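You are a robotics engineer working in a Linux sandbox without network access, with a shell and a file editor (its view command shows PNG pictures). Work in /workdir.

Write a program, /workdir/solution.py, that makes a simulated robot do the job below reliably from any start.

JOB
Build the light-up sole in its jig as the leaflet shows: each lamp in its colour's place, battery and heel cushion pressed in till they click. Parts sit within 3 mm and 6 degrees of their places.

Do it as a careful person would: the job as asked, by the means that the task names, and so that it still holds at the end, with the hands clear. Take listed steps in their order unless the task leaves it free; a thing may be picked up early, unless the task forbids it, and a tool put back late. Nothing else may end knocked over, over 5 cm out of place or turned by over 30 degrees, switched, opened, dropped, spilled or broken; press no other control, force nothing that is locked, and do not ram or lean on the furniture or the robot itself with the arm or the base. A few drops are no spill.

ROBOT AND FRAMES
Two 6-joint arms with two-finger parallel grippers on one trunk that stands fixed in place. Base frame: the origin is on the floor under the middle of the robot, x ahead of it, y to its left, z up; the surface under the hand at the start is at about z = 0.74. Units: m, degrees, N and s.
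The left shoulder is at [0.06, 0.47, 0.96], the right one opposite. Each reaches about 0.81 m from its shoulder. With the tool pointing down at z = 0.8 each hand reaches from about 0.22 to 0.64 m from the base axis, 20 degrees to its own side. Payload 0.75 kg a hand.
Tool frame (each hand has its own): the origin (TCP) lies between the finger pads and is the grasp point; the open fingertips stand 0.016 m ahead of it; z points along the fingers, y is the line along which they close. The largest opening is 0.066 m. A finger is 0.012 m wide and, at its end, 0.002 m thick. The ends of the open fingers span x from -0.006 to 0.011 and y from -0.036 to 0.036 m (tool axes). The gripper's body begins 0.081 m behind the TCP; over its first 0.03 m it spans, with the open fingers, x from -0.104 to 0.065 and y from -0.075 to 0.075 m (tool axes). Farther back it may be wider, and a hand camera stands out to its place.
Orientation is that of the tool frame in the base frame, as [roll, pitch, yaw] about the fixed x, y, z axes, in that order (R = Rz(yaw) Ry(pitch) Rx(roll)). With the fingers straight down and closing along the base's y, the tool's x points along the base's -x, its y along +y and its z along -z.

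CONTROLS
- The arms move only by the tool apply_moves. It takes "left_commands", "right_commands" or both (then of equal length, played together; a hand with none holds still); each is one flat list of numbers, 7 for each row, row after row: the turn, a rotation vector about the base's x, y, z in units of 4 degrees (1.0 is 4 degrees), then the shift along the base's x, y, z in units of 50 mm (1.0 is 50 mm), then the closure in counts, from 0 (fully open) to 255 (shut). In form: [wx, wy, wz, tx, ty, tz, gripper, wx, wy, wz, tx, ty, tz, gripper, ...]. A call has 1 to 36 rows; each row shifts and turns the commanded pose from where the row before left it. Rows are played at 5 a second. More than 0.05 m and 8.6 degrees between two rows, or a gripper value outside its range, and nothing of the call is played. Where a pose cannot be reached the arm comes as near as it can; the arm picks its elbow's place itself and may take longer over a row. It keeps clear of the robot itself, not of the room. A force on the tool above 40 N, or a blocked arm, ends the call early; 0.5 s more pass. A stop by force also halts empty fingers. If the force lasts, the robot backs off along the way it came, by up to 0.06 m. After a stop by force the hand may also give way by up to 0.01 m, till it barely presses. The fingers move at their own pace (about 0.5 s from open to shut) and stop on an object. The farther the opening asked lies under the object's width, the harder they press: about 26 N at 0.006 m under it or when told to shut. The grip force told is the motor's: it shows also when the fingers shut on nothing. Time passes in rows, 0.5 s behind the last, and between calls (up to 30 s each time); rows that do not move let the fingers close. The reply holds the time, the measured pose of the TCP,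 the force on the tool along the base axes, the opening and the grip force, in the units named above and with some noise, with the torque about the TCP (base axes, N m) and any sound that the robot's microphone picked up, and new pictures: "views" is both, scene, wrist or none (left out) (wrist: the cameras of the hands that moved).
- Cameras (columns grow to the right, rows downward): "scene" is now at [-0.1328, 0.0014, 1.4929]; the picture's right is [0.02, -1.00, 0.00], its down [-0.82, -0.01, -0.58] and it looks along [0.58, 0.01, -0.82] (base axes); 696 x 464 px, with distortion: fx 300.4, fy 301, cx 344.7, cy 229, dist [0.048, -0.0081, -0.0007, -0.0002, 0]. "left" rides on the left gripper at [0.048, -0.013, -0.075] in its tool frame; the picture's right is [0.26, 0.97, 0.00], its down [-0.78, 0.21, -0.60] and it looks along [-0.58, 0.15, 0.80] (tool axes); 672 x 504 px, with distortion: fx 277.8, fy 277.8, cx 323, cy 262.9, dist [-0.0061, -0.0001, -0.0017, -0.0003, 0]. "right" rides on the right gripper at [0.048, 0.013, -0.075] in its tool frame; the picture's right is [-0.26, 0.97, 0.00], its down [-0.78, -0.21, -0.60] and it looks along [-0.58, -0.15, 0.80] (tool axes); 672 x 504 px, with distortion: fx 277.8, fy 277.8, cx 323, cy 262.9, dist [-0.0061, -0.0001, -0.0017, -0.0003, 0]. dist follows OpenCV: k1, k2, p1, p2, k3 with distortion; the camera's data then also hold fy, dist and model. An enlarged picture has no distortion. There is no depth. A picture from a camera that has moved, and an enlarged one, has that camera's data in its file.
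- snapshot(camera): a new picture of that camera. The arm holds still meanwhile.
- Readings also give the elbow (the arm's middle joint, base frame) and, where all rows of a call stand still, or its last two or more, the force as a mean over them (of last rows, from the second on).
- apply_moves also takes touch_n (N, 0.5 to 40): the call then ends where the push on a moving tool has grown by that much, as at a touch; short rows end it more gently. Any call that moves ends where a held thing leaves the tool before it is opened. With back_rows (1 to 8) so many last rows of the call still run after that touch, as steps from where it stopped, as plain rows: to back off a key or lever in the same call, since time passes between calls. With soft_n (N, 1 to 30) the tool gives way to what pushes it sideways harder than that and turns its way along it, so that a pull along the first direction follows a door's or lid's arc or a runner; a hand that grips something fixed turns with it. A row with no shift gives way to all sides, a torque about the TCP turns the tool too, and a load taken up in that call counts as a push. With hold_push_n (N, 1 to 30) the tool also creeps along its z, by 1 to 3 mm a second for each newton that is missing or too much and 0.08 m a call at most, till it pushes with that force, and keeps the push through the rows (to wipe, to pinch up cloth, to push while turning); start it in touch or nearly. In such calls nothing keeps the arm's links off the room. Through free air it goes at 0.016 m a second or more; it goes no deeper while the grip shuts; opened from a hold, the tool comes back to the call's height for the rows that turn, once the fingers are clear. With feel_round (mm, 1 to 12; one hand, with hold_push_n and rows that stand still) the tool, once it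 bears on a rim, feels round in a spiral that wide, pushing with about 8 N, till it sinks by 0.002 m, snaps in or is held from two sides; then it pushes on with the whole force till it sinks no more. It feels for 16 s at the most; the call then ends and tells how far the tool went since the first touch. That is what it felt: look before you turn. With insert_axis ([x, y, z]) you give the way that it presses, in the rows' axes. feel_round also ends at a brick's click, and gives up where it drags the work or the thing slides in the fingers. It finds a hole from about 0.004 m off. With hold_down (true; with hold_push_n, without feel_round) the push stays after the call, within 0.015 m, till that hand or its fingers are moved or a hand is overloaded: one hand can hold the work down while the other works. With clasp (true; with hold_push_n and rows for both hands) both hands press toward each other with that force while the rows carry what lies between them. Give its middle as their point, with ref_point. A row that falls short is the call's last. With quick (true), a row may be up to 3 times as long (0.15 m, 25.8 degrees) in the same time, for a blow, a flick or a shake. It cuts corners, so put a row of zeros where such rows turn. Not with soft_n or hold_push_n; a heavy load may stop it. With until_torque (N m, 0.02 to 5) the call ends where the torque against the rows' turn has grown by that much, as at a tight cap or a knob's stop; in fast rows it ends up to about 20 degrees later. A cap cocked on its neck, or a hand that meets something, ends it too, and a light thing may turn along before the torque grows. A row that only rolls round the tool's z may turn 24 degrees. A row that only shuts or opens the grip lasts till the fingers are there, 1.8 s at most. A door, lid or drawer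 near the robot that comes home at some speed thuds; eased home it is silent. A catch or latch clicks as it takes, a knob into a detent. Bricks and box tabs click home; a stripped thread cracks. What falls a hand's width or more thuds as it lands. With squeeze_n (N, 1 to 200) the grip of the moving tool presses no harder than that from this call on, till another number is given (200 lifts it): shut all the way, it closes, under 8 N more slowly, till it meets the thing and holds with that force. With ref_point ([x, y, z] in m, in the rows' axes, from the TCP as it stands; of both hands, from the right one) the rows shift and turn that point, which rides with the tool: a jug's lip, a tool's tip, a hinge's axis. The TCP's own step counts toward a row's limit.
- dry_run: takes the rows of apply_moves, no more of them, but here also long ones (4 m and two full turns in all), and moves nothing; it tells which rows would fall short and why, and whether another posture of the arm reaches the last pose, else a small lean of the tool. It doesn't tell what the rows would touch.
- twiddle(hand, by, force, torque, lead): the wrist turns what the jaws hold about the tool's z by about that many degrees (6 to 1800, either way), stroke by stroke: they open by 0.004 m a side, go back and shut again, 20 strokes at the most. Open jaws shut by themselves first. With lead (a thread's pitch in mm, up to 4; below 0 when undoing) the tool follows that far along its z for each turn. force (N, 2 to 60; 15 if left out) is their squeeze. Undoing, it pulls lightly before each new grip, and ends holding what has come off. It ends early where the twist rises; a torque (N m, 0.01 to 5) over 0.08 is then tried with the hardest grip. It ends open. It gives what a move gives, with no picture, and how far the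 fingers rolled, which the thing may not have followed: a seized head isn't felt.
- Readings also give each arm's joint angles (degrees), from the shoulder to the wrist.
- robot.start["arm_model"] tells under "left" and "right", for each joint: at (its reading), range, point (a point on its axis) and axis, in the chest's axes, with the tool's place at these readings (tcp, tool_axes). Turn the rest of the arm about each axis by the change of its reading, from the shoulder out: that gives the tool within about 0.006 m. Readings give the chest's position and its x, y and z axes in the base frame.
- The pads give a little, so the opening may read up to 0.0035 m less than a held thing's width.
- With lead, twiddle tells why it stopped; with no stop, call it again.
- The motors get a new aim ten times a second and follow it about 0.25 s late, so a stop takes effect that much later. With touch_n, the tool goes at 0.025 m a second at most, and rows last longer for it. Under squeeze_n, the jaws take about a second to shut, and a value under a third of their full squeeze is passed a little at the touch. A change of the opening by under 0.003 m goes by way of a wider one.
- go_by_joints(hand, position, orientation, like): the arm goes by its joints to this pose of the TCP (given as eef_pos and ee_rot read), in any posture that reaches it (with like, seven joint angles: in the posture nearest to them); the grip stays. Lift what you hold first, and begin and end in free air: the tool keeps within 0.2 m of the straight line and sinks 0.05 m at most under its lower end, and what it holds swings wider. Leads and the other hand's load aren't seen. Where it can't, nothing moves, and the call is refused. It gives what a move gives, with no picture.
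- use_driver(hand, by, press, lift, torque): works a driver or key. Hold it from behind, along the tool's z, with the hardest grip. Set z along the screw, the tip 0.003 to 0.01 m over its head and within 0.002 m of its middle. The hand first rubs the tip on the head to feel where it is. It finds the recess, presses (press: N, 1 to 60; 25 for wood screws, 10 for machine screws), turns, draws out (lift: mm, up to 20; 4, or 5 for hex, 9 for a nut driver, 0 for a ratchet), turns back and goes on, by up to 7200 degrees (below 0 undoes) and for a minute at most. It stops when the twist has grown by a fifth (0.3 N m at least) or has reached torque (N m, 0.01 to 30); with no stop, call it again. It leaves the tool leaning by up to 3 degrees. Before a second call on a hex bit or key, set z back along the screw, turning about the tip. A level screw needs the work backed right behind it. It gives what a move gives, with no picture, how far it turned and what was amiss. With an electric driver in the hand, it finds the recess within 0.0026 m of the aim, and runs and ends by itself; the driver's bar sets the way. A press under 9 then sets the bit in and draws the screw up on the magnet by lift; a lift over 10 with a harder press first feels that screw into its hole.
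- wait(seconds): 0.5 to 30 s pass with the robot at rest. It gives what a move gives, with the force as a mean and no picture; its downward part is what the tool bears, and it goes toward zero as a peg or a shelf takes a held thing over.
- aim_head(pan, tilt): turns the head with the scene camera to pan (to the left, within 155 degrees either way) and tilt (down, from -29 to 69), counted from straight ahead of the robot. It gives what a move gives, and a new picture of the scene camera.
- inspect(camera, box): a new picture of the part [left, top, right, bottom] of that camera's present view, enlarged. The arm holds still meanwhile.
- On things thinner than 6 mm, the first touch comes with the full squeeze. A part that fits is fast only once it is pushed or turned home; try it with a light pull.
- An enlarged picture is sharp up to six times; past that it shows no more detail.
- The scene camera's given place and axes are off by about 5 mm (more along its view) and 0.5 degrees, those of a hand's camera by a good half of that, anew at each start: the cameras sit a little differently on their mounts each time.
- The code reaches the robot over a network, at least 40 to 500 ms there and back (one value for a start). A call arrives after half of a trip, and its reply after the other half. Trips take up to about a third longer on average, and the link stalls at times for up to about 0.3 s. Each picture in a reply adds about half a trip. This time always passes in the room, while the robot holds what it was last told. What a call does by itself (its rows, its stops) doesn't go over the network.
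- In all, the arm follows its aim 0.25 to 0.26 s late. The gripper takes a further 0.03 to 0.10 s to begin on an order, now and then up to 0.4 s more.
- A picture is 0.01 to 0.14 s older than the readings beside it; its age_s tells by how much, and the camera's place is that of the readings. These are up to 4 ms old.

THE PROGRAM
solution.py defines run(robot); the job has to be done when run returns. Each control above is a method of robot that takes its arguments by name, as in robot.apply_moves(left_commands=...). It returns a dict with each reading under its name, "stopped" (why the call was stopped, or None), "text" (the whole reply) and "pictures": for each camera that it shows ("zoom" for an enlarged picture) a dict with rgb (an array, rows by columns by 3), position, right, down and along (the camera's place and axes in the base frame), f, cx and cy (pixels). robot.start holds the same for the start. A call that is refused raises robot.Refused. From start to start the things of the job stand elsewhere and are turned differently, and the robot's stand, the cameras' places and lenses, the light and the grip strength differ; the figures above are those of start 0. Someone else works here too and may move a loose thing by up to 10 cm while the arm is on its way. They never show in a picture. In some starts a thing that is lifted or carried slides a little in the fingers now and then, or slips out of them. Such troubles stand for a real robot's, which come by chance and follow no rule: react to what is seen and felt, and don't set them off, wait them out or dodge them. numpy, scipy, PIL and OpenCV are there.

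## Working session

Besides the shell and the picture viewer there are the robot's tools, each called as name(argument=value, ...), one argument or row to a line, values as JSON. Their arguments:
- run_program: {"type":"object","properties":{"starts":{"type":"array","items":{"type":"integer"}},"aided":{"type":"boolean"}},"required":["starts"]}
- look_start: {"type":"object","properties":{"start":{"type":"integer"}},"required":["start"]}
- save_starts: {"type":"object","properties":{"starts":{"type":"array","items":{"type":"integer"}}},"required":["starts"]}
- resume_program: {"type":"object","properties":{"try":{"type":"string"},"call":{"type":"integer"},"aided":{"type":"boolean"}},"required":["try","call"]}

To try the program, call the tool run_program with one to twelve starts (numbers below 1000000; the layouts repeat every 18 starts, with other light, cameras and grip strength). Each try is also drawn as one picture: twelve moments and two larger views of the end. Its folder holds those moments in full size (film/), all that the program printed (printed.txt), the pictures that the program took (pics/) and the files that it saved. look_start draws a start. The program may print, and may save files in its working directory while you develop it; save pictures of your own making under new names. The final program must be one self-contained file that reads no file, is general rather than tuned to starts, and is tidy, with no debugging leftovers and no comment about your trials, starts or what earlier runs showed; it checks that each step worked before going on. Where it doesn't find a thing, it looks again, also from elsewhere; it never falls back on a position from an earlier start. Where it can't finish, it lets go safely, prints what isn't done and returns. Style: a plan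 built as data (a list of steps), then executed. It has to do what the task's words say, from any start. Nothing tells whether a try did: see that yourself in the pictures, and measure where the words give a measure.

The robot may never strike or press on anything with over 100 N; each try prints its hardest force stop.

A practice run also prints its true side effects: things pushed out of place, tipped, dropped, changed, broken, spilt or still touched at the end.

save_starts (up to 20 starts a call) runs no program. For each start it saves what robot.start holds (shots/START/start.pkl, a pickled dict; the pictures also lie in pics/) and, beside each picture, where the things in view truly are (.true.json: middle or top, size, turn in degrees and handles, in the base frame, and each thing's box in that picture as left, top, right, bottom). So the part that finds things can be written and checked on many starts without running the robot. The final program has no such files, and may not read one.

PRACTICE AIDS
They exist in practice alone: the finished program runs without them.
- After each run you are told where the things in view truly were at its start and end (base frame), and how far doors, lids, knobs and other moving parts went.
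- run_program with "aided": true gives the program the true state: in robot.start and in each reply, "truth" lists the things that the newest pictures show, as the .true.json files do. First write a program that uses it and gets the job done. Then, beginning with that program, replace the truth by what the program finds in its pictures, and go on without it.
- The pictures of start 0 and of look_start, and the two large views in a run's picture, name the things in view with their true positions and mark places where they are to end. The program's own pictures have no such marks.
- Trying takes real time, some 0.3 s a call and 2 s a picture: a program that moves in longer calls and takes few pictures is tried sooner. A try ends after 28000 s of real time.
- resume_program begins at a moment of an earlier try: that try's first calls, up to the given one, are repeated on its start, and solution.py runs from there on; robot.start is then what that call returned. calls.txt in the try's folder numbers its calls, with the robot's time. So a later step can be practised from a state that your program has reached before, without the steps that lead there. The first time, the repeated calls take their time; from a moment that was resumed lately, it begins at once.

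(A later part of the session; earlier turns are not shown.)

run_program(
  starts=[55,56,57,58,59,60,61,62,63,64,65,66],
)

```text
start 55: the program ran to its end; ended at 1017 s after 544 calls; force stops 0; side effects: none; picture: runs/027_start55/film.png
truly, at the start (base frame, m): flasher module middle [0.522, 0.222, 0.745], turned 109.0 degrees; sole stiffener middle [0.641, 0.236, 0.747], turned 179.0 degrees; forefoot pad middle [0.492, 0.312, 0.747], turned -132.0 degrees; lamp capsule middle [0.619, -0.251, 0.747], turned -71.0 degrees; lamp capsule middle [0.395, 0.023, 0.747], turned 58.0 degrees; lamp capsule middle [0.647, -0.204, 0.747], turned 80.0 degrees; lamp capsule middle [0.535, -0.27, 0.747], turned 128.0 degrees; lamp capsule middle [0.576, -0.165, 0.747], turned 132.0 degrees; lamp capsule middle [0.475, -0.055, 0.747], turned 158.0 degrees; midsole middle [0.371, -0.213, 0.748], turned 112.0 degrees; flasher battery middle [0.563, 0.382, 0.745], turned -112.0 degrees; heel cushion middle [0.762, 0.32, 0.745], turned 173.0 degrees; outsole middle [0.555, 0.03, 0.755], turned -90.0 degrees
truly, at the end (base frame, m): flasher module middle [0.554, 0.101, 0.761], turned 90.0 degrees; sole stiffener middle [0.554, 0.041, 0.763], turned 90.0 degrees; forefoot pad middle [0.556, -0.028, 0.763], turned 90.0 degrees; lamp capsule middle [0.529, 0.061, 0.763], turned -22.0 degrees; lamp capsule middle [0.586, -0.027, 0.763], turned 48.0 degrees; lamp capsule middle [0.524, -0.026, 0.763], turned 90.0 degrees; lamp capsule middle [0.523, 0.018, 0.763], turned 166.0 degrees; midsole middle [0.554, 0.029, 0.77], turned -90.0 degrees; heel cushion middle [0.554, 0.1, 0.78], turned 124.0 degrees
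The sole is built.

start 56: the program ran to its end; ended at 797 s after 471 calls; force stops 0; side effects: none; picture: runs/027_start56/film.png
truly, at the start (base frame, m): flasher module middle [0.442, 0.056, 0.745], turned 88.0 degrees; sole stiffener middle [0.405, 0.419, 0.747], turned -103.0 degrees; forefoot pad middle [0.576, 0.441, 0.747], turned -160.0 degrees; lamp capsule middle [0.383, -0.094, 0.747], turned 99.0 degrees; lamp capsule middle [0.458, 0.218, 0.747], turned -168.0 degrees; lamp capsule middle [0.325, -0.077, 0.747], turned 91.0 degrees; lamp capsule middle [0.459, -0.05, 0.747], turned -6.0 degrees; lamp capsule middle [0.424, 0.169, 0.747], turned 26.0 degrees; lamp capsule middle [0.307, 0.126, 0.747], turned -107.0 degrees; midsole middle [0.571, -0.237, 0.748], turned 46.0 degrees; flasher battery middle [0.578, 0.31, 0.745], turned -65.0 degrees; heel cushion middle [0.438, 0.295, 0.745], turned 112.0 degrees; outsole middle [0.555, 0.13, 0.755], turned -90.0 degrees
truly, at the end (base frame, m): flasher module middle [0.554, 0.201, 0.761], turned 90.0 degrees; sole stiffener middle [0.553, 0.141, 0.763], turned -90.0 degrees; lamp capsule middle [0.581, 0.118, 0.763], turned 120.0 degrees; lamp capsule middle [0.586, 0.074, 0.763], turned -177.0 degrees; lamp capsule middle [0.576, 0.162, 0.763], turned 131.0 degrees; lamp capsule middle [0.524, 0.074, 0.763], turned 25.0 degrees; lamp capsule middle [0.529, 0.162, 0.763], turned 15.0 degrees; lamp capsule middle [0.523, 0.118, 0.763], turned -76.0 degrees; midsole middle [0.553, 0.131, 0.77], turned -90.0 degrees; flasher battery middle [0.554, 0.201, 0.766], turned -89.0 degrees; heel cushion middle [0.553, 0.202, 0.78], turned 141.0 degrees
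[132] SETBACK the battery is no longer where it was
The sole is built.

start 57: the program ran to its end; ended at 917 s after 501 calls; force stops 0; side effects: none; picture: runs/027_start57/film.png
truly, at the start (base frame, m): flasher module middle [0.421, 0.102, 0.745], turned 93.0 degrees; sole stiffener middle [0.321, 0.323, 0.747], turned 24.0 degrees; forefoot pad middle [0.474, 0.218, 0.747], turned -115.0 degrees; lamp capsule middle [0.356, -0.269, 0.747], turned -108.0 degrees; lamp capsule middle [0.645, -0.124, 0.747], turned 17.0 degrees; lamp capsule middle [0.447, -0.206, 0.747], turned -166.0 degrees; lamp capsule middle [0.337, -0.081, 0.747], turned -168.0 degrees; lamp capsule middle [0.478, -0.171, 0.747], turned -153.0 degrees; lamp capsule middle [0.366, -0.232, 0.747], turned -45.0 degrees; midsole middle [0.582, -0.268, 0.748], turned -107.0 degrees; flasher battery middle [0.388, 0.339, 0.745], turned -71.0 degrees; heel cushion middle [0.636, 0.217, 0.745], turned -136.0 degrees; outsole middle [0.555, 0.03, 0.755], turned -90.0 degrees
truly, at the end (base frame, m): flasher module middle [0.554, 0.101, 0.761], turned 90.0 degrees; sole stiffener middle [0.553, 0.04, 0.763], turned 91.0 degrees; forefoot pad middle [0.555, -0.028, 0.763], turned -90.0 degrees; lamp capsule middle [0.529, 0.062, 0.763], turned 10.0 degrees; lamp capsule middle [0.585, -0.026, 0.763], turned 17.0 degrees; lamp capsule middle [0.524, -0.026, 0.763], turned -156.0 degrees; lamp capsule middle [0.576, 0.062, 0.763], turned -130.0 degrees; lamp capsule middle [0.523, 0.018, 0.763], turned 4.0 degrees; midsole middle [0.553, 0.031, 0.77], turned -90.0 degrees; flasher battery middle [0.554, 0.101, 0.766], turned -90.0 degrees; heel cushion middle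 [0.554, 0.102, 0.78], turned -145.0 degrees
[109] SETBACK the forefoot pad is no longer where it was
The sole is built.

start 58: the program ran to its end; ended at 1005 s after 505 calls; force stops 0; side effects: none; picture: runs/027_start58/film.png
truly, at the start (base frame, m): flasher module middle [0.599, 0.237, 0.745], turned 151.0 degrees; sole stiffener middle [0.362, 0.019, 0.747], turned -1.0 degrees; forefoot pad middle [0.707, 0.287, 0.747], turned 167.0 degrees; lamp capsule middle [0.448, -0.037, 0.747], turned 180.0 degrees; lamp capsule middle [0.39, -0.361, 0.747], turned -168.0 degrees; lamp capsule middle [0.33, -0.024, 0.747], turned 52.0 degrees; lamp capsule middle [0.433, -0.002, 0.747], turned 65.0 degrees; lamp capsule middle [0.454, -0.19, 0.747], turned 142.0 degrees; lamp capsule middle [0.379, -0.214, 0.747], turned -40.0 degrees; midsole middle [0.532, -0.341, 0.748], turned -84.0 degrees; flasher battery middle [0.398, 0.262, 0.745], turned -99.0 degrees; heel cushion middle [0.473, 0.242, 0.745], turned -49.0 degrees; outsole middle [0.555, -0.02, 0.755], turned -90.0 degrees
truly, at the end (base frame, m): flasher module middle [0.553, 0.05, 0.761], turned 90.0 degrees; sole stiffener middle [0.553, -0.01, 0.763], turned -89.0 degrees; forefoot pad middle [0.556, -0.079, 0.763], turned 90.0 degrees; lamp capsule middle [0.523, -0.033, 0.763], turned -155.0 degrees; lamp capsule middle [0.525, -0.077, 0.763], turned 23.0 degrees; lamp capsule middle [0.576, 0.011, 0.763], turned 79.0 degrees; lamp capsule middle [0.529, 0.011, 0.763], turned -176.0 degrees; lamp capsule middle [0.586, -0.076, 0.763], turned -29.0 degrees; midsole middle [0.553, -0.02, 0.77], turned -89.0 degrees; flasher battery middle [0.553, 0.05, 0.766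], turned -90.0 degrees; heel cushion middle [0.552, 0.051, 0.78], turned -68.0 degrees
The sole is built.

start 59: the program ran to its end; ended at 1199 s after 629 calls; force stops 0; side effects: none; picture: runs/027_start59/film.png
truly, at the start (base frame, m): flasher module middle [0.276, 0.178, 0.745], turned 35.0 degrees; sole stiffener middle [0.522, 0.111, 0.747], turned -163.0 degrees; forefoot pad middle [0.714, 0.31, 0.747], turned -133.0 degrees; lamp capsule middle [0.459, 0.02, 0.747], turned 109.0 degrees; lamp capsule middle [0.444, -0.459, 0.747], turned -169.0 degrees; lamp capsule middle [0.431, -0.214, 0.747], turned 15.0 degrees; lamp capsule middle [0.548, -0.257, 0.747], turned 15.0 degrees; lamp capsule middle [0.446, -0.259, 0.747], turned -118.0 degrees; lamp capsule middle [0.435, -0.106, 0.747], turned 20.0 degrees; midsole middle [0.719, -0.402, 0.748], turned 175.0 degrees; flasher battery middle [0.411, 0.247, 0.745], turned -122.0 degrees; heel cushion middle [0.418, 0.083, 0.745], turned -23.0 degrees; outsole middle [0.555, -0.07, 0.755], turned -90.0 degrees
truly, at the end (base frame, m): flasher module middle [0.554, 0.0, 0.761], turned -89.0 degrees; sole stiffener middle [0.553, -0.06, 0.763], turned -90.0 degrees; forefoot pad middle [0.556, -0.129, 0.763], turned 90.0 degrees; lamp capsule middle [0.582, -0.083, 0.763], turned 88.0 degrees; lamp capsule middle [0.524, -0.084, 0.763], turned -146.0 degrees; lamp capsule middle [0.525, -0.128, 0.763], turned 25.0 degrees; lamp capsule middle [0.529, -0.04, 0.763], turned -97.0 degrees; midsole middle [0.553, -0.072, 0.77], turned -89.0 degrees; flasher battery middle [0.554, 0.0, 0.766], turned 92.0 degrees; heel cushion middle [0.553, -0.001, 0.78], turned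 -31.0 degrees
Putting the flasher module back: the flasher module does not go in.
[273] SETBACK the battery is no longer where it was
The sole is built.

start 60: the program ran to its end; ended at 898 s after 503 calls; force stops 0; side effects: none; picture: runs/027_start60/film.png
truly, at the start (base frame, m): flasher module middle [0.682, 0.234, 0.745], turned 149.0 degrees; sole stiffener middle [0.397, 0.274, 0.747], turned 3.0 degrees; forefoot pad middle [0.361, 0.366, 0.747], turned -91.0 degrees; lamp capsule middle [0.433, -0.078, 0.747], turned 142.0 degrees; lamp capsule middle [0.58, -0.227, 0.747], turned -180.0 degrees; lamp capsule middle [0.447, 0.055, 0.747], turned -84.0 degrees; lamp capsule middle [0.529, 0.307, 0.747], turned 174.0 degrees; lamp capsule middle [0.396, 0.085, 0.747], turned 106.0 degrees; lamp capsule middle [0.666, 0.073, 0.747], turned -49.0 degrees; midsole middle [0.709, -0.225, 0.748], turned 54.0 degrees; flasher battery middle [0.404, 0.342, 0.745], turned -97.0 degrees; heel cushion middle [0.421, 0.515, 0.745], turned 17.0 degrees; outsole middle [0.555, 0.13, 0.755], turned -90.0 degrees
truly, at the end (base frame, m): flasher module middle [0.555, 0.202, 0.761], turned 90.0 degrees; sole stiffener middle [0.553, 0.142, 0.763], turned 90.0 degrees; forefoot pad middle [0.556, 0.073, 0.763], turned -90.0 degrees; lamp capsule middle [0.53, 0.163, 0.763], turned 161.0 degrees; lamp capsule middle [0.523, 0.119, 0.763], turned -141.0 degrees; lamp capsule middle [0.577, 0.163, 0.763], turned -63.0 degrees; lamp capsule middle [0.525, 0.075, 0.763], turned 168.0 degrees; lamp capsule middle [0.582, 0.119, 0.764], turned 135.0 degrees; lamp capsule middle [0.586, 0.075, 0.764], turned 10.0 degrees; midsole middle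 [0.554, 0.132, 0.77], turned -90.0 degrees; flasher battery middle [0.555, 0.202, 0.766], turned -90.0 degrees; heel cushion middle [0.554, 0.203, 0.78], turned -53.0 degrees
The sole is built.

start 61: the program ran to its end; ended at 877 s after 484 calls; force stops 0; side effects: none; picture: runs/027_start61/film.png
truly, at the start (base frame, m): flasher module middle [0.355, 0.316, 0.745], turned -156.0 degrees; sole stiffener middle [0.654, 0.147, 0.747], turned 160.0 degrees; forefoot pad middle [0.53, 0.414, 0.747], turned 82.0 degrees; lamp capsule middle [0.453, -0.041, 0.747], turned 99.0 degrees; lamp capsule middle [0.357, -0.245, 0.747], turned -130.0 degrees; lamp capsule middle [0.403, 0.056, 0.747], turned -10.0 degrees; lamp capsule middle [0.458, 0.083, 0.747], turned -89.0 degrees; lamp capsule middle [0.401, 0.017, 0.747], turned 105.0 degrees; lamp capsule middle [0.699, -0.207, 0.747], turned -99.0 degrees; midsole middle [0.543, -0.382, 0.748], turned -179.0 degrees; flasher battery middle [0.396, 0.253, 0.745], turned -109.0 degrees; heel cushion middle [0.526, 0.209, 0.745], turned -50.0 degrees; outsole middle [0.555, 0.03, 0.755], turned -90.0 degrees
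truly, at the end (base frame, m): flasher module middle [0.554, 0.101, 0.761], turned -90.0 degrees; sole stiffener middle [0.553, 0.041, 0.763], turned 90.0 degrees; forefoot pad middle [0.555, -0.028, 0.763], turned -90.0 degrees; lamp capsule middle [0.581, 0.018, 0.763], turned 105.0 degrees; lamp capsule middle [0.525, -0.026, 0.763], turned -30.0 degrees; lamp capsule middle [0.576, 0.062, 0.763], turned -80.0 degrees; lamp capsule middle [0.529, 0.061, 0.763], turned 115.0 degrees; lamp capsule middle [0.523, 0.017, 0.763], turned -73.0 degrees; midsole middle [0.553, 0.031, 0.77], turned -89.0 degrees; flasher battery middle [0.554, 0.101, 0.766], turned -89.0 degrees; heel cushion middle [0.553, 0.102, 0.78], turned -69.0 degrees
[114] SETBACK the forefoot pad is no longer where it was
The sole is built.

start 62: the program ran to its end; ended at 1018 s after 495 calls; force stops 1, the hardest at 40 N; side effects: none; picture: runs/027_start62/film.png
truly, at the start (base frame, m): flasher module middle [0.584, 0.233, 0.745], turned -11.0 degrees; sole stiffener middle [0.638, 0.247, 0.747], turned 89.0 degrees; forefoot pad middle [0.439, 0.154, 0.747], turned 161.0 degrees; lamp capsule middle [0.635, 0.071, 0.747], turned -128.0 degrees; lamp capsule middle [0.329, 0.043, 0.747], turned 136.0 degrees; lamp capsule middle [0.522, -0.187, 0.747], turned 94.0 degrees; lamp capsule middle [0.445, 0.045, 0.747], turned 30.0 degrees; lamp capsule middle [0.553, -0.221, 0.747], turned 139.0 degrees; lamp capsule middle [0.401, -0.044, 0.747], turned 23.0 degrees; midsole middle [0.702, -0.304, 0.748], turned 97.0 degrees; flasher battery middle [0.582, 0.391, 0.745], turned -85.0 degrees; heel cushion middle [0.42, 0.331, 0.745], turned -172.0 degrees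; outsole middle [0.555, 0.03, 0.755], turned -90.0 degrees
truly, at the end (base frame, m): flasher module middle [0.554, 0.101, 0.761], turned 90.0 degrees; sole stiffener middle [0.553, 0.041, 0.763], turned 90.0 degrees; forefoot pad middle [0.555, -0.028, 0.763], turned 90.0 degrees; lamp capsule middle [0.581, 0.018, 0.763], turned -127.0 degrees; lamp capsule middle [0.523, 0.017, 0.763], turned 146.0 degrees; lamp capsule middle [0.524, -0.026, 0.763], turned 96.0 degrees; lamp capsule middle [0.576, 0.062, 0.764], turned 49.0 degrees; lamp capsule middle [0.529, 0.062, 0.763], turned -166.0 degrees; lamp capsule middle [0.586, -0.026, 0.763], turned 23.0 degrees; midsole middle [0.553, 0.03, 0.77], turned -90.0 degrees; heel cushion middle [0.553, 0.101, 0.78], turned 178.0 degrees
[372] STOP stopped in row 1 (right hand): the force on the tool passed its limit at 40 N (the readings are from after the stop); the commanded pose is now the measured one []
[372] SETBACK the right arm was stopped in row 1 (right hand): the force on the tool passed its limit at 40 N (the readings are from after the stop); the commanded pose is now the measured one
The sole is built.

start 63: the program ran to its end; ended at 1080 s after 538 calls; force stops 0; side effects: none; picture: runs/027_start63/film.png
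truly, at the start (base frame, m): flasher module middle [0.517, 0.337, 0.745], turned -86.0 degrees; sole stiffener middle [0.386, 0.316, 0.747], turned -22.0 degrees; forefoot pad middle [0.623, 0.559, 0.747], turned 6.0 degrees; lamp capsule middle [0.485, -0.252, 0.747], turned 65.0 degrees; lamp capsule middle [0.456, 0.08, 0.747], turned 25.0 degrees; lamp capsule middle [0.585, -0.024, 0.747], turned -81.0 degrees; lamp capsule middle [0.635, 0.091, 0.747], turned -78.0 degrees; lamp capsule middle [0.428, 0.19, 0.747], turned -25.0 degrees; lamp capsule middle [0.402, -0.148, 0.747], turned 103.0 degrees; midsole middle [0.649, -0.262, 0.748], turned 85.0 degrees; flasher battery middle [0.448, 0.377, 0.745], turned -133.0 degrees; heel cushion middle [0.395, 0.489, 0.745], turned 150.0 degrees; outsole middle [0.555, 0.13, 0.755], turned -90.0 degrees
truly, at the end (base frame, m): flasher module middle [0.555, 0.202, 0.761], turned -91.0 degrees; sole stiffener middle [0.553, 0.142, 0.763], turned 89.0 degrees; lamp capsule middle [0.53, 0.163, 0.763], turned 114.0 degrees; lamp capsule middle [0.585, 0.075, 0.763], turned 49.0 degrees; lamp capsule middle [0.525, 0.075, 0.763], turned -40.0 degrees; lamp capsule middle [0.577, 0.163, 0.763], turned -62.0 degrees; lamp capsule middle [0.581, 0.119, 0.763], turned -24.0 degrees; lamp capsule middle [0.523, 0.119, 0.763], turned 101.0 degrees; midsole middle [0.554, 0.132, 0.77], turned -90.0 degrees; heel cushion middle [0.554, 0.203, 0.78], turned 151.0 degrees
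[49] SETBACK the flasher module is no longer where it was
Putting the midsole back: the midsole has slid in the fingers.
The sole is built.

start 64: the program ran to its end; ended at 846 s after 473 calls; force stops 0; side effects: none; picture: runs/027_start64/film.png
truly, at the start (base frame, m): flasher module middle [0.457, 0.099, 0.745], turned -142.0 degrees; sole stiffener middle [0.386, -0.013, 0.747], turned -112.0 degrees; forefoot pad middle [0.609, 0.157, 0.747], turned -41.0 degrees; lamp capsule middle [0.438, -0.157, 0.747], turned 65.0 degrees; lamp capsule middle [0.459, -0.003, 0.747], turned 104.0 degrees; lamp capsule middle [0.568, -0.415, 0.747], turned 150.0 degrees; lamp capsule middle [0.428, -0.093, 0.747], turned -51.0 degrees; lamp capsule middle [0.441, -0.302, 0.747], turned -1.0 degrees; lamp capsule middle [0.311, -0.335, 0.747], turned 97.0 degrees; midsole middle [0.607, -0.3, 0.748], turned -2.0 degrees; flasher battery middle [0.543, 0.113, 0.745], turned -63.0 degrees; heel cushion middle [0.433, 0.193, 0.745], turned 91.0 degrees; outsole middle [0.555, -0.07, 0.755], turned -90.0 degrees
truly, at the end (base frame, m): flasher module middle [0.554, 0.0, 0.761], turned -90.0 degrees; sole stiffener middle [0.553, -0.06, 0.763], turned -89.0 degrees; forefoot pad middle [0.555, -0.129, 0.763], turned -89.0 degrees; lamp capsule middle [0.582, -0.083, 0.763], turned 61.0 degrees; lamp capsule middle [0.586, -0.126, 0.763], turned 85.0 degrees; lamp capsule middle [0.525, -0.127, 0.763], turned 177.0 degrees; lamp capsule middle [0.577, -0.039, 0.763], turned -38.0 degrees; lamp capsule middle [0.529, -0.039, 0.763], turned 30.0 degrees; lamp capsule middle [0.524, -0.083, 0.763], turned 116.0 degrees; midsole middle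 [0.553, -0.07, 0.77], turned -89.0 degrees; flasher battery middle [0.554, 0.0, 0.766], turned -90.0 degrees; heel cushion middle [0.553, 0.001, 0.78], turned 61.0 degrees
The sole is built.

start 65: the program ran to its end; ended at 924 s after 508 calls; force stops 0; side effects: none; picture: runs/027_start65/film.png
truly, at the start (base frame, m): flasher module middle [0.547, 0.231, 0.745], turned 154.0 degrees; sole stiffener middle [0.371, -0.056, 0.747], turned -26.0 degrees; forefoot pad middle [0.657, 0.164, 0.747], turned -150.0 degrees; lamp capsule middle [0.376, -0.103, 0.747], turned -60.0 degrees; lamp capsule middle [0.486, -0.22, 0.747], turned 119.0 degrees; lamp capsule middle [0.664, -0.092, 0.747], turned 176.0 degrees; lamp capsule middle [0.514, -0.266, 0.747], turned -133.0 degrees; lamp capsule middle [0.455, -0.06, 0.747], turned -128.0 degrees; lamp capsule middle [0.536, -0.218, 0.747], turned 77.0 degrees; midsole middle [0.671, -0.322, 0.748], turned 113.0 degrees; flasher battery middle [0.452, 0.183, 0.745], turned -64.0 degrees; heel cushion middle [0.304, 0.074, 0.745], turned 118.0 degrees; outsole middle [0.555, -0.02, 0.755], turned -90.0 degrees
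truly, at the end (base frame, m): flasher module middle [0.553, 0.05, 0.761], turned 91.0 degrees; sole stiffener middle [0.553, -0.01, 0.763], turned 91.0 degrees; forefoot pad middle [0.555, -0.079, 0.763], turned 91.0 degrees; lamp capsule middle [0.529, 0.011, 0.763], turned -34.0 degrees; lamp capsule middle [0.523, -0.033, 0.763], turned 148.0 degrees; lamp capsule middle [0.525, -0.077, 0.763], turned 127.0 degrees; midsole middle [0.553, -0.02, 0.77], turned -89.0 degrees; flasher battery middle [0.553, 0.05, 0.766], turned -89.0 degrees; heel cushion middle [0.552, 0.051, 0.78], turned 135.0 degrees
The sole is built.

start 66: the program ran to its end; ended at 801 s after 481 calls; force stops 0; side effects: none; picture: runs/027_start66/film.png
truly, at the start (base frame, m): flasher module middle [0.392, 0.012, 0.745], turned 134.0 degrees; sole stiffener middle [0.427, -0.104, 0.747], turned -134.0 degrees; forefoot pad middle [0.535, 0.2, 0.747], turned 70.0 degrees; lamp capsule middle [0.307, -0.187, 0.747], turned -176.0 degrees; lamp capsule middle [0.291, -0.14, 0.747], turned 30.0 degrees; lamp capsule middle [0.354, -0.178, 0.747], turned 66.0 degrees; lamp capsule middle [0.406, -0.175, 0.747], turned 77.0 degrees; lamp capsule middle [0.646, -0.165, 0.747], turned 62.0 degrees; lamp capsule middle [0.626, -0.262, 0.747], turned 27.0 degrees; midsole middle [0.516, -0.308, 0.748], turned 119.0 degrees; flasher battery middle [0.612, 0.275, 0.745], turned -65.0 degrees; heel cushion middle [0.375, 0.196, 0.745], turned -99.0 degrees; outsole middle [0.555, -0.02, 0.755], turned -90.0 degrees
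truly, at the end (base frame, m): flasher module middle [0.555, 0.05, 0.761], turned 90.0 degrees; sole stiffener middle [0.553, -0.01, 0.763], turned -90.0 degrees; forefoot pad middle [0.556, -0.078, 0.763], turned 90.0 degrees; lamp capsule middle [0.529, 0.012, 0.763], turned -126.0 degrees; lamp capsule middle [0.523, -0.032, 0.763], turned 49.0 degrees; lamp capsule middle [0.525, -0.076, 0.763], turned 76.0 degrees; lamp capsule middle [0.577, 0.012, 0.763], turned 124.0 degrees; midsole middle [0.554, -0.02, 0.77], turned -90.0 degrees; flasher battery middle [0.555, 0.05, 0.766], turned -90.0 degrees; heel cushion middle [0.554, 0.051, 0.78], turned -91.0 degrees
The sole is built.
```

```bash
cd /workdir; python3 dev/summ.py 027; grep -h memory runs/027*/notes.txt; grep -n -B22 -A12 'STOP' runs/027_start62/notes.txt | cut -c1-220
```

```text
027_start55
 [401] blue lamp    r c1 t25 d9.5 s12 h(0.9 0.2,-0.1) h(1.0 0.3,0.0) b(0.9 0.5,-0.4) SET n2 z-4.2
027_start56
 [130] battery      l c1 t25 d6 SETBACK the battery is no longer where it was
027_start57
 [74]  stiffener    l c1 t38 d8 s5 h(0.9 -0.8,-0.2) h(0.8 -0.1,0.5) b(1.0 0.4,-0.4) SET n6 z-4.6
 [107] forefoot pad l relay c4 t25 d8 SETBACK the forefoot pad is no longer where it was
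027_start58
 [95]  stiffener    r c3 t43 d8 s3 h(1.0 0.6,0.0) h(0.7 -1.2,-0.1) b(1.0 -0.1,-0.1) SET n4 z-4.1
 [399] midsole      r relay c3 t25 d12 s13 h(1.0 0.2,0.6)
027_start59
 [71]  flasher modu r c4 t46 d5.5 s2 h(0.7 1.6,-0.1) h(0.8 0.1,-0.1) b(1.0 -0.1,0.3) SET n7 z-1.8 h(0.8 0.1,-0.1) b(1.0 -0.8,-0.7) SET n7 z-1.4
 [271] battery      r c2 t43 d6 SETBACK the battery is no longer where it was
 [529] midsole      r c5 t43 d12 s9 h(1.0 0.4,-0.9) h(0.9 -0.1,0.0) b(1.0 0.5,0.9) SET n5 z-7.1 PRESS
027_start60
 [41]  green lamp   l relay c12 t50 d5.5 s4 h(0.9 0.1,0.0)
027_start61
 [112] forefoot pad l relay c4 t25 d8 SETBACK the forefoot pad is no longer where it was
027_start62
 [365] midsole      r relay c0 t25 d8 SETBACK the right arm was stopped in row 1 (right hand): the force on 
027_start63
 [47]  flasher modu l c1 t25 d5.5 SETBACK the flasher module is no longer where it was
 [435] midsole      l c0 t25 d12 s6 h(0.9 0.3,0.2) h(1.0 1.1,-0.1)
 [462] midsole      l c1 t18 d12 s7 h(0.9 0.5,0.3) h(1.0 0.5,-0.0) b(0.9 -0.2,-0.3) SET n6 z-7.4
027_start64
 [403] midsole      r c2 t38 d12 s3 h(1.0 0.0,-0.3) h(1.0 -0.2,0.0) b(0.8 -0.2,-0.8) SET n6 z-3.7
 [435] heel cushion l c1 t32 d6 s3 h(1.0 0.4,0.0) h(1.0 -0.2,0.0) b(1.0 -0.2,-0.4) snap SET n1 z-4.2 pop PRESS snap
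027_start65
 [202] blue lamp    r c6 t38 d9.5 s12 h(1.0 0.2,0.1) h(1.0 -0.1,0.1) b(0.9 0.1,-0.1) SET n2 z-5.0
 [327] green lamp   r c1 t25 d9.5 s12 h(0.9 0.3,0.1) h(1.0 1.0,0.0) b(0.9 -0.7,-0.9) SET n3 z-2.9
027_start66
 [277] red lamp     l c1 t38 d9.5 s14 h(1.0 1.1,-0.2) h(1.0 -0.1,-0.1) b(0.9 -0.2,-0.4) SET n3 z-4.6
[544] memory 202 cpu 41.8
[471] memory 201 cpu 31.14
[501] memory 203 cpu 38.59
[505] memory 202 cpu 36.54
[629] memory 204 cpu 40.84
[503] memory 202 cpu 34.43
[484] memory 202 cpu 33.4
[495] memory 202 cpu 38.82
[538] memory 200 cpu 39.37
[473] memory 201 cpu 33.21
[508] memory 203 cpu 37.02
[481] memory 200 cpu 35.58
324-[362] rise red lamp 1.0 0.36 0.4 0.12
325-[362] rise green lamp 1.0 0.36 0.37 0.15
326-[362] rise red lamp 1.0 -0.02 0.02 0.18
327-[362] rise green lamp 0.95 -0.45 -0.44 0.18
328-[362] rise blue lamp 1.0 0.06 0.1 0.07
329-[362] DONE blue lamp
330-[365] rise flasher module 1.0 -0.22 0.31 0.33
331-[365] rise stiffener 0.94 -0.5 0.18 0.57
332-[365] rise forefoot pad 1.0 -0.33 0.34 0.48
333-[365] rise battery 1.0 -0.64 -0.22 0.4
334-[365] rise blue lamp 0.85 0.31 0.33 0.13
335-[365] rise red lamp 1.0 0.36 0.41 0.11
336-[365] rise green lamp 1.0 0.36 0.37 0.16
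337-[365] rise red lamp 1.0 0.01 0.05 0.19
338-[365] rise green lamp 0.95 -0.44 -0.43 0.19
339-[365] rise blue lamp 1.0 0.05 0.09 0.07
340-[365] rise midsole 0.43 -16.73 0.27 6.45
341-[365] PLAN midsole right False 0.09 21 tilt 25.0 8 34 [ 700.03 -315.76  740.  ] [  10.31   61.85   48.11  -15.54   50.24 -137.79] [  13.3    38.53   96.31  -29.78   28.42 -117.73]
342-[367] loose midsole 1.0 171 [-1.64 -0.41 -0.75 -0.29  0.55 -0.1 ]
343-[369]     sink 13 [-0.82 -0.66 13.14 -0.    0.23 -0.38] [-0.    0.34  0.6  -0.06  0.32  0.36]
344-[370]     sink 3 [-0.41 -0.26  4.65  0.1   0.25 -0.36] [0.03 0.15 0.69 0.03 0.46 0.46]
345-[371]     sink 1 [-1.75 -0.18  0.46 -0.05  0.49  0.06] [ 0.08  0.09  1.09 -0.04  0.34  0.28]
346:[372] STOP stopped in row 1 (right hand): the force on the tool passed its limit at 40 N (the readings are from after the stop); the commanded pose is now the measured one []
347-[372] SETBACK the right arm was stopped in row 1 (right hand): the force on the tool passed its limit at 40 N (the readings are from after the stop); the commanded pose is now the measured one
348-[379] rise flasher module 1.0 -0.26 0.37 0.37
349-[379] rise stiffener 0.95 -0.51 0.19 0.58
350-[379] rise forefoot pad 1.0 -0.32 0.33 0.48
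351-[379] rise battery 1.0 -0.64 -0.21 0.4
352-[379] rise blue lamp 0.85 0.31 0.33 0.13
353-[379] rise red lamp 1.0 0.38 0.42 0.11
354-[379] rise green lamp 1.0 0.36 0.37 0.16
355-[379] rise red lamp 1.0 0.01 0.04 0.19
356-[379] rise green lamp 0.95 -0.44 -0.42 0.19
357-[379] rise blue lamp 1.0 0.06 0.1 0.07
358-[379] rise midsole 0.43 -16.76 0.3 6.5
```

```bash
cd /workdir; sed -n 358,400p runs/027_start62/notes.txt | cut -c1-220 | grep -v ' rise '; python3 - <<'EOF'
import pickle, numpy as np
np.set_printoptions(precision=2,suppress=True,linewidth=200)
L=pickle.load(open('/workdir/runs/027_start62/log.pkl','rb'))
for n,name,k,r in L:
    if 368<=n<=376:
        print(n,name,{a:(len(b)//7,b[6]) if isinstance(b,list) and len(b)>6 else b for a,b in k.items()}, r.get('t'),r.get('right_eef_pos'),r.get('right_force'),r.get('right_opening'),r.get('right_grasp_force'),r.get('stopped'))
EOF
grep -n -A32 '^\[71\] PLAN' runs/027_start59/notes.txt | cut -c1-200
```

```text
[379] PLAN midsole right False 0.09 21 tilt 25.0 8 34 [ 700.47 -315.64  740.  ] [  10.27   62.04   47.72  -15.36   50.34 -138.25] [  13.25   38.61   96.14  -29.54   28.37 -118.27]
[381] loose midsole 1.0 175 [-1.76 -1.04 -0.57 -0.38  0.76 -0.11]
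[383]     sink 13 [-0.35  0.15 14.16  0.11  0.04 -0.01] [ 0.02  0.32  0.53  0.15  0.11 -0.07]
[384]     sink 3 [-0.65  0.42  3.53  0.13  0.07  0.06] [ 0.04  0.21  0.81  0.16 -0.05 -0.08]
[385]     sink 1 [-1.71  0.11 -0.24  0.07  0.38  0.05] [ 0.15  0.24  0.99  0.19  0.05 -0.13]
[386] grip midsole 21 19.9 33.1
[387] held 0.94 140 [ 1.22  1.19 -0.26 -0.49  0.29 -1.12]
[394] PLAN midsole right False 3.24 58.5 tilt 25.0 12 66.0 [ 574.24 -315.3   740.  ] [ 2.07 53.08 66.95 29.88 64.82 72.54] [ 58.23  56.96  58.94 -10.77  85.93 -28.52]
[396] loose midsole 1.0 294 [-1.35  0.41  0.13 -0.27 -0.   -0.01]
[398]     sink 17 [ 0.66 -0.02 19.45 -0.19 -0.26 -0.06] [ 0.24  0.1   0.54 -0.19 -0.04  0.19]
[399]     sink 3 [ 0.34 -0.99  3.73 -0.31 -0.12 -0.19] [ 0.16  0.11  0.72 -0.3  -0.13  0.31]
[400]     sink 1 [-0.    0.2   2.21 -0.06 -0.33  0.2 ] [-0.09  0.02  0.87 -0.02 -0.21 -0.22]
[401]     sink 0 [-0.17  0.25  1.07 -0.03 -0.33  0.24] [-0.02 -0.    0.9  -0.   -0.16 -0.36]
[402]     sink -0.5 [-0.17  0.49 -0.21 -0.03 -0.   -0.21] [ 0.02  0.08  0.87  0.   -0.05  0.08]
[403] grip midsole 58.5 58.4 33.2
[404] held 1.0 224 [ 0.23  0.93 -0.05  0.13  0.18 -0.26]
[409]     sink 4 [-1.35  1.8   5.62  0.25  0.12 -0.13] [0.27 0.36 0.2  0.31 0.26 0.07]
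[410]     bear 1.5 [-0.38  1.89  0.15  0.48 -0.23 -0.28] [-1.4 -0.2 10. ]
[416] PLAN midsole left True 0.36 58.5 tilt 25.0 12 66.0 [ 345.66 -138.3   740.  ] [ 57.19  53.07  67.26  20.39  41.19 139.65] [ 29.89  61.38  45.78  25.13  63.6  114.02]
[418] loose midsole 1.0 268 [ 0.71 -0.31 -0.41  0.38  0.27  0.09]
368 apply_moves {'right_commands': (5, 123.63636363636364)} 760.8 [0.6986, -0.3963, 0.7821] [1.9, 0.3, -0.3] 0.0342 0.0 None
369 apply_moves {'right_commands': (3, 123.63636363636364)} 762.2 [0.6979, -0.3961, 0.7771] [-9.7, -2.4, 3.9] 0.0342 0.0 None
370 apply_moves {'right_commands': (6, 123.63636363636364)} 764.4 [0.6984, -0.3958, 0.7685] [-7.5, -0.9, 3.5] 0.0342 0.1 None
371 apply_moves {'right_commands': (2, 123.63636363636364)} 765.6 [0.6977, -0.3957, 0.7646] [-15.6, -3.2, 4.3] 0.0342 0.1 None
372 apply_moves {'right_commands': (3, 255.0)} 766.7 [0.6994, -0.3963, 0.7655] [-9.0, -1.4, 0.7] 0.0186 32.6 stopped in row 1 (right hand): the force on the tool passed its limit at 40 N (the readings are from after the stop); the commanded pose is now the measured one
373 apply_moves {'right_commands': (3, 152.22727272727272)} 768.5 [0.6983, -0.3957, 0.7649] [-10.3, -1.3, 1.0] 0.0274 0.0 None
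374 apply_moves {'right_commands': (7, 152.22727272727272)} 770.7 [0.7036, -0.3941, 0.8255] [12.4, 2.5, -2.3] 0.0274 0.2 None
375 apply_moves {'right_commands': (28, 152.22727272727272)} 777.3 [0.2621, -0.5621, 1.0744] [2.6, -1.4, 6.0] 0.0274 0.0 None
376 go_by_joints {'hand': 'right', 'position': [np.float64(0.26027503049578593), np.float64(-0.5615284930879983), np.float64(1.0826841923606565)], 'orientation': [np.float64(-171.59813714689733), np.float64(-5.676463631778168), np.float64(-85.5099895313351)], 'like': (1, np.float64(-118.59546265848958))} 778.4 [0.2612, -0.5619, 1.0757] [4.0, -2.6, -0.7] 0.0274 0.0 None
30:[71] PLAN flasher module right True 4.03 42 tilt 46.0 5.5 55 [347.02 156.57 740.  ] [  69.9    61.76   58.87  -46.82   26.27 -115.98] [  52.67   68.54   40.74  -46.11   53.09 -101.84]
31-[74] loose flasher module 0.77 124 [ 0.    0.   -0.03 -0.05  0.01 -0.01] [-0.84 -0.56 -0.92]
32-[76]     sink 10.5 [-0.09 -0.68 10.83  0.03  0.02 -0.2 ] [ 0.16  0.35  0.62 -0.31  0.13  0.5 ]
33-[77]     sink 3 [ 0.28 -1.92 -0.09 -0.59  0.04 -0.18] [ 0.18  0.68  0.39  0.16  0.56 -0.16]
34-[78] grip flasher module 42 40.7 33.0
35-[79] held 0.72 86 [ 1.57 -0.13 -0.22 -0.04  0.15 -0.26]
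36-[83] held 0.78 91 [ 0.06 -0.14 -0.19 -0.01  0.13 -0.04]
37-[83] base 0.99 189 [-0.06  0.28  1.05  0.02 -0.21 -0.04]
38-[84]     sink 6 [-1.7  -0.21  4.83 -0.16  0.42  0.02] [-0.02  0.44  0.5   0.46  0.25 -0.34]
39-[85]     sink 4 [-0.7  -1.    4.39 -0.2   0.36  0.  ] [ 0.18  0.14  0.89  0.32  0.17 -0.26]
40-[86]     sink 3 [-0.92 -1.45  0.47 -0.38  0.49 -0.01] [ 0.07  0.26  1.15  0.23  0.08 -0.11]
41-[87]     sink 2.5 [ 0.22 -0.52  0.25 -0.24  0.36 -0.09] [-0.01  0.55  0.69  0.18  0.11 -0.04]
42-[88]     bear 1.5 [-0.45  0.71 -1.28  0.09  0.26 -0.3 ] [ -7.2 -10.7   7. ]
43-[89]     bear 1.5 [-0.09  1.01 -1.51  0.2   0.13 -0.15] [1.3 3.1 7. ]
44-[90]     bear 1.5 [ 0.12  1.18 -1.47  0.23  0.02  0.03] [0.9 1.2 5.4]
45-[91]     bear 1.5 [ 0.12  1.21 -1.49  0.37  0.06  0.14] [ -7.3 -11.3   7.9]
46-[92]     bear 1.5 [ 0.18  1.1  -1.5   0.4  -0.03  0.18] [1.7 3.5 5.7]
47-[93]     bear 1.5 [ 0.13  0.6  -1.38  0.54 -0.15  0.27] [2.3 2.9 5.9]
48-[94]     bear 1.5 [-0.14 -0.32 -1.78  0.5   0.07  0.23] [-5.1 -6.9  5.4]
49-[94] SET flasher module 4.5 [-0.14 -0.32 -1.78  0.5   0.07  0.23]
50-[97] held 0.76 91 [ 0.15 -0.08 -0.18  0.09  0.12 -0.36]
51-[97] base 0.98 177 [-0.84 -0.7   0.65 -0.03 -0.02  0.07]
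52-[98]     sink 6 [-0.51 -0.32  4.47 -0.23  0.44 -0.22] [ 0.05  0.92 -0.42  0.71  0.72 -0.68]
53-[99]     sink 4 [ 0.15  0.78  4.86  0.2   0.18 -0.18] [ 0.14  0.77 -0.37  0.51  0.5  -0.25]
54-[100]     sink 3 [-0.46  0.2   2.81  0.1   0.23 -0.12] [ 0.23  0.78 -0.25  0.47  0.55 -0.17]
55-[101]     sink 2.5 [-0.35 -0.64  1.43  0.07  0.31 -0.16] [ 0.2   0.78 -0.12  0.47  0.54 -0.07]
56-[102]     bear 1.5 [-0.05 -0.49 -1.45  0.24 -0.04 -0.1 ] [3.5 7.2 7.9]
57-[103]     bear 1.5 [-0.05 -0.44 -1.54  0.31  0.3  -0.01] [5.6 8.2 6.1]
58-[104]     bear 1.5 [ 0.07 -0.24 -1.52  0.23  0.4   0.13] [ -9.9 -15.5   7.7]
59-[105]     bear 1.5 [ 0.1  -0.21 -1.49  0.26  0.21 -0.04] [6.3 8.  7.1]
60-[106]     bear 1.5 [ 0.04 -0.03 -1.4   0.32  0.26  0.12] [ -8.  -14.4   7.7]
61-[107]     bear 1.5 [ 0.05  0.08 -1.51  0.35  0.23  0.21] [-4.4 -7.4  7.9]
62-[108]     bear 1.5 [-0.05  0.13 -1.42  0.34  0.14  0.35] [ -7.5 -12.6   7.2]
```

```bash
cd /workdir; grep -l . runs/0{1[5-9],2}*/notes.txt | wc -l; grep -h -c ' grip ' runs/0{1[5-9],2}*/notes.txt | paste -sd+ | bc; grep -E 'left the tool|slipped|slid in' runs/*/notes.txt runs/*/printed.txt | cut -c1-230; grep -h HEARD runs/*/notes.txt | cut -d' ' -f3- | sort | uniq -c
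```

```text
61
runs/019_start3/notes.txt:[372] STOP stopped in row 8 (right hand): the held thing left the tool; the commanded pose is now the measured one []
runs/019_start3/notes.txt:[376] SETBACK the right arm was stopped: stopped in row 8 (right hand): the held thing left the tool; the commanded pose is now the measured one
runs/021_start26/notes.txt:[392] STOP stopped in row 4 (right hand): the held thing left the tool; the commanded pose is now the measured one []
runs/021_start26/notes.txt:[392] SETBACK the right arm was stopped: stopped in row 4 (right hand): the held thing left the tool; the commanded pose is now the measured one
runs/021_start26/notes.txt:[408] STOP stopped in row 5 (right hand): the held thing left the tool; the commanded pose is now the measured one []
runs/021_start26/notes.txt:[408] SETBACK the right arm was stopped: stopped in row 5 (right hand): the held thing left the tool; the commanded pose is now the measured one
runs/021_start26/notes.txt:[423] STOP stopped in row 5 (right hand): the held thing left the tool; the commanded pose is now the measured one []
runs/021_start26/notes.txt:[423] SETBACK the right arm was stopped: stopped in row 5 (right hand): the held thing left the tool; the commanded pose is now the measured one
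runs/021_start26/notes.txt:[438] STOP stopped in row 5 (right hand): the held thing left the tool; the commanded pose is now the measured one []
runs/021_start26/notes.txt:[438] SETBACK the right arm was stopped: stopped in row 5 (right hand): the held thing left the tool; the commanded pose is now the measured one
runs/021_start26/notes.txt:[454] STOP stopped in row 5 (right hand): the held thing left the tool; the commanded pose is now the measured one []
runs/021_start26/notes.txt:[454] SETBACK the right arm was stopped: stopped in row 5 (right hand): the held thing left the tool; the commanded pose is now the measured one
runs/021_start26/notes.txt:[471] STOP stopped in row 5 (right hand): the held thing left the tool; the commanded pose is now the measured one []
runs/021_start26/notes.txt:[471] SETBACK the right arm was stopped: stopped in row 5 (right hand): the held thing left the tool; the commanded pose is now the measured one
runs/021_start26/notes.txt:[488] SETBACK the midsole has slipped out of the fingers
runs/022_start26/notes.txt:[376] STOP stopped in row 18 (right hand): the held thing left the tool; the commanded pose is now the measured one []
runs/022_start26/notes.txt:[376] SETBACK the right arm was stopped in row 18 (right hand): the held thing left the tool; the commanded pose is now the measured one
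runs/025_start30/notes.txt:[450] STOP stopped in row 19 (left hand): the held thing left the tool; the commanded pose is now the measured one []
runs/025_start30/notes.txt:[450] SETBACK the left arm was stopped in row 19 (left hand): the held thing left the tool; the commanded pose is now the measured one
runs/019_start3/printed.txt:[372] STOP stopped in row 8 (right hand): the held thing left the tool; the commanded pose is now the measured one []
runs/019_start3/printed.txt:[376] SETBACK the right arm was stopped: stopped in row 8 (right hand): the held thing left the tool; the commanded pose is now the measured one
runs/021_start26/printed.txt:[392] STOP stopped in row 4 (right hand): the held thing left the tool; the commanded pose is now the measured one []
runs/021_start26/printed.txt:[392] SETBACK the right arm was stopped: stopped in row 4 (right hand): the held thing left the tool; the commanded pose is now the measured one
runs/021_start26/printed.txt:[408] STOP stopped in row 5 (right hand): the held thing left the tool; the commanded pose is now the measured one []
runs/021_start26/printed.txt:[408] SETBACK the right arm was stopped: stopped in row 5 (right hand): the held thing left the tool; the commanded pose is now the measured one
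runs/021_start26/printed.txt:[423] STOP stopped in row 5 (right hand): the held thing left the tool; the commanded pose is now the measured one []
runs/021_start26/printed.txt:[423] SETBACK the right arm was stopped: stopped in row 5 (right hand): the held thing left the tool; the commanded pose is now the measured one
runs/021_start26/printed.txt:[438] STOP stopped in row 5 (right hand): the held thing left the tool; the commanded pose is now the measured one []
runs/021_start26/printed.txt:[438] SETBACK the right arm was stopped: stopped in row 5 (right hand): the held thing left the tool; the commanded pose is now the measured one
runs/021_start26/printed.txt:[454] STOP stopped in row 5 (right hand): the held thing left the tool; the commanded pose is now the measured one []
runs/021_start26/printed.txt:[454] SETBACK the right arm was stopped: stopped in row 5 (right hand): the held thing left the tool; the commanded pose is now the measured one
runs/021_start26/printed.txt:[471] STOP stopped in row 5 (right hand): the held thing left the tool; the commanded pose is now the measured one []
runs/021_start26/printed.txt:[471] SETBACK the right arm was stopped: stopped in row 5 (right hand): the held thing left the tool; the commanded pose is now the measured one
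runs/021_start26/printed.txt:[488] SETBACK the midsole has slipped out of the fingers
runs/022_start26/printed.txt:[376] STOP stopped in row 18 (right hand): the held thing left the tool; the commanded pose is now the measured one []
runs/022_start26/printed.txt:[376] SETBACK the right arm was stopped in row 18 (right hand): the held thing left the tool; the commanded pose is now the measured one
runs/025_start18/printed.txt:Putting the stiffener back: the stiffener has slid in the fingers.
runs/025_start23/printed.txt:Putting the midsole back: the midsole has slid in the fingers.
runs/025_start30/printed.txt:[450] STOP stopped in row 19 (left hand): the held thing left the tool; the commanded pose is now the measured one []
runs/025_start30/printed.txt:[450] SETBACK the left arm was stopped in row 19 (left hand): the held thing left the tool; the commanded pose is now the measured one
runs/025_start33/printed.txt:Putting the midsole back: the midsole has slid in the fingers.
runs/027_start63/printed.txt:Putting the midsole back: the midsole has slid in the fingers.
      2 pop
    106 snapbash: bc: command not found
```

```bash
cd /workdir; python3 - <<'EOF'
import glob,re,collections
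C=collections.Counter()
for d in sorted(glob.glob('runs/02[567]*')):
    L=open(d+'/notes.txt').read().split('\n'); cur=None; mode=None
    for i,l in enumerate(L):
        w=l.split()
        if len(w)<2: continue
        if w[1]=='PLAN': cur=w[2]; mode='set'
        if w[1]=='PRESS': cur=w[2]; mode='press'; C[(cur,'presses')]+=1
        if w[1]=='HEARD':
            nxt=[x for x in L[i:i+2] if ' bear ' in x]
            C[(cur,mode,w[2],nxt[0].split()[2] if nxt else '-')]+=1
for k in sorted(C): print(k,C[k])
EOF
grep -n -B6 -A16 'HEARD pop' runs/027_start64/notes.txt | cut -c1-200
```

```text
('battery', 'press', 'snap', '0') 2
('battery', 'press', 'snap', '1') 25
('battery', 'press', 'snap', '2.5') 1
('battery', 'presses') 28
('battery', 'set', 'snap', '-') 2
('battery', 'set', 'snap', '1.5') 5
('heel', 'press', 'snap', '-') 1
('heel', 'press', 'snap', '0') 3
('heel', 'press', 'snap', '1') 21
('heel', 'press', 'snap', '2.5') 2
('heel', 'presses') 27
('heel', 'set', 'pop', '-') 1
('heel', 'set', 'pop', '1.5') 1
('heel', 'set', 'snap', '-') 1
('heel', 'set', 'snap', '1.5') 5
('midsole', 'presses') 1
410-[451]     sink 4 [-0.53  0.66  2.72 -0.01  0.13 -0.08] [-0.13  0.25  1.13  0.08 -0.38 -0.04]
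411-[452]     sink 3 [-1.02  1.   -0.42  0.15  0.3  -0.07] [-0.13  0.4   1.22  0.12 -0.41 -0.07]
412-[453]     sink 2.5 [-0.88  0.67 -0.81  0.13  0.29 -0.07] [-0.13  0.46  1.26  0.1  -0.53 -0.06]
413-[454] HEARD snap
414-[454]     bear 1.5 [-0.7   0.35 -4.21  0.1   0.59  0.11] [-16.2  19.7   5.2]
415-[454] SET heel cushion 4.0 [-0.7   0.35 -4.21  0.1   0.59  0.11]
416:[455] HEARD pop
417-[460] rise heel cushion 1.0 -1.09 -0.1 0.4
418-[460] PRESS heel cushion right Rise(low=np.float64(-1.088379073795588), high=np.float64(-0.10038315562795397), where=array([-2.52, 12.45])) 25.0
419-[463]     sink 11 [ 0.54 -1.56  8.23 -0.65  0.01  0.04] [ 0.12  1.07 -0.4  -0.56  0.7   0.15]
420-[464]     sink 9 [-0.42 -0.04  8.14 -0.64 -0.09  0.15] [ 0.04  1.06 -0.59 -0.62  0.83  0.16]
421-[465]     sink 7 [-0.66 -0.24  5.98 -0.73  0.02  0.15] [ 0.27  1.15 -0.74 -0.6   1.04  0.1 ]
422-[466]     bear 0 [ 1.09 -0.43  2.05 -0.64 -0.15  0.05] [-12.4 -10.4   4.1]
423-[467] HEARD snap
424-[467]     bear 1 [ 1.54 -0.1   0.92 -0.32 -0.27 -0.08] [1.4 0.7 7.5]
425-[473] rise heel cushion 1.0 -1.3 -1.07 0.11
426-[473] DONE heel cushion
427-[473] memory 201 cpu 33.21
```

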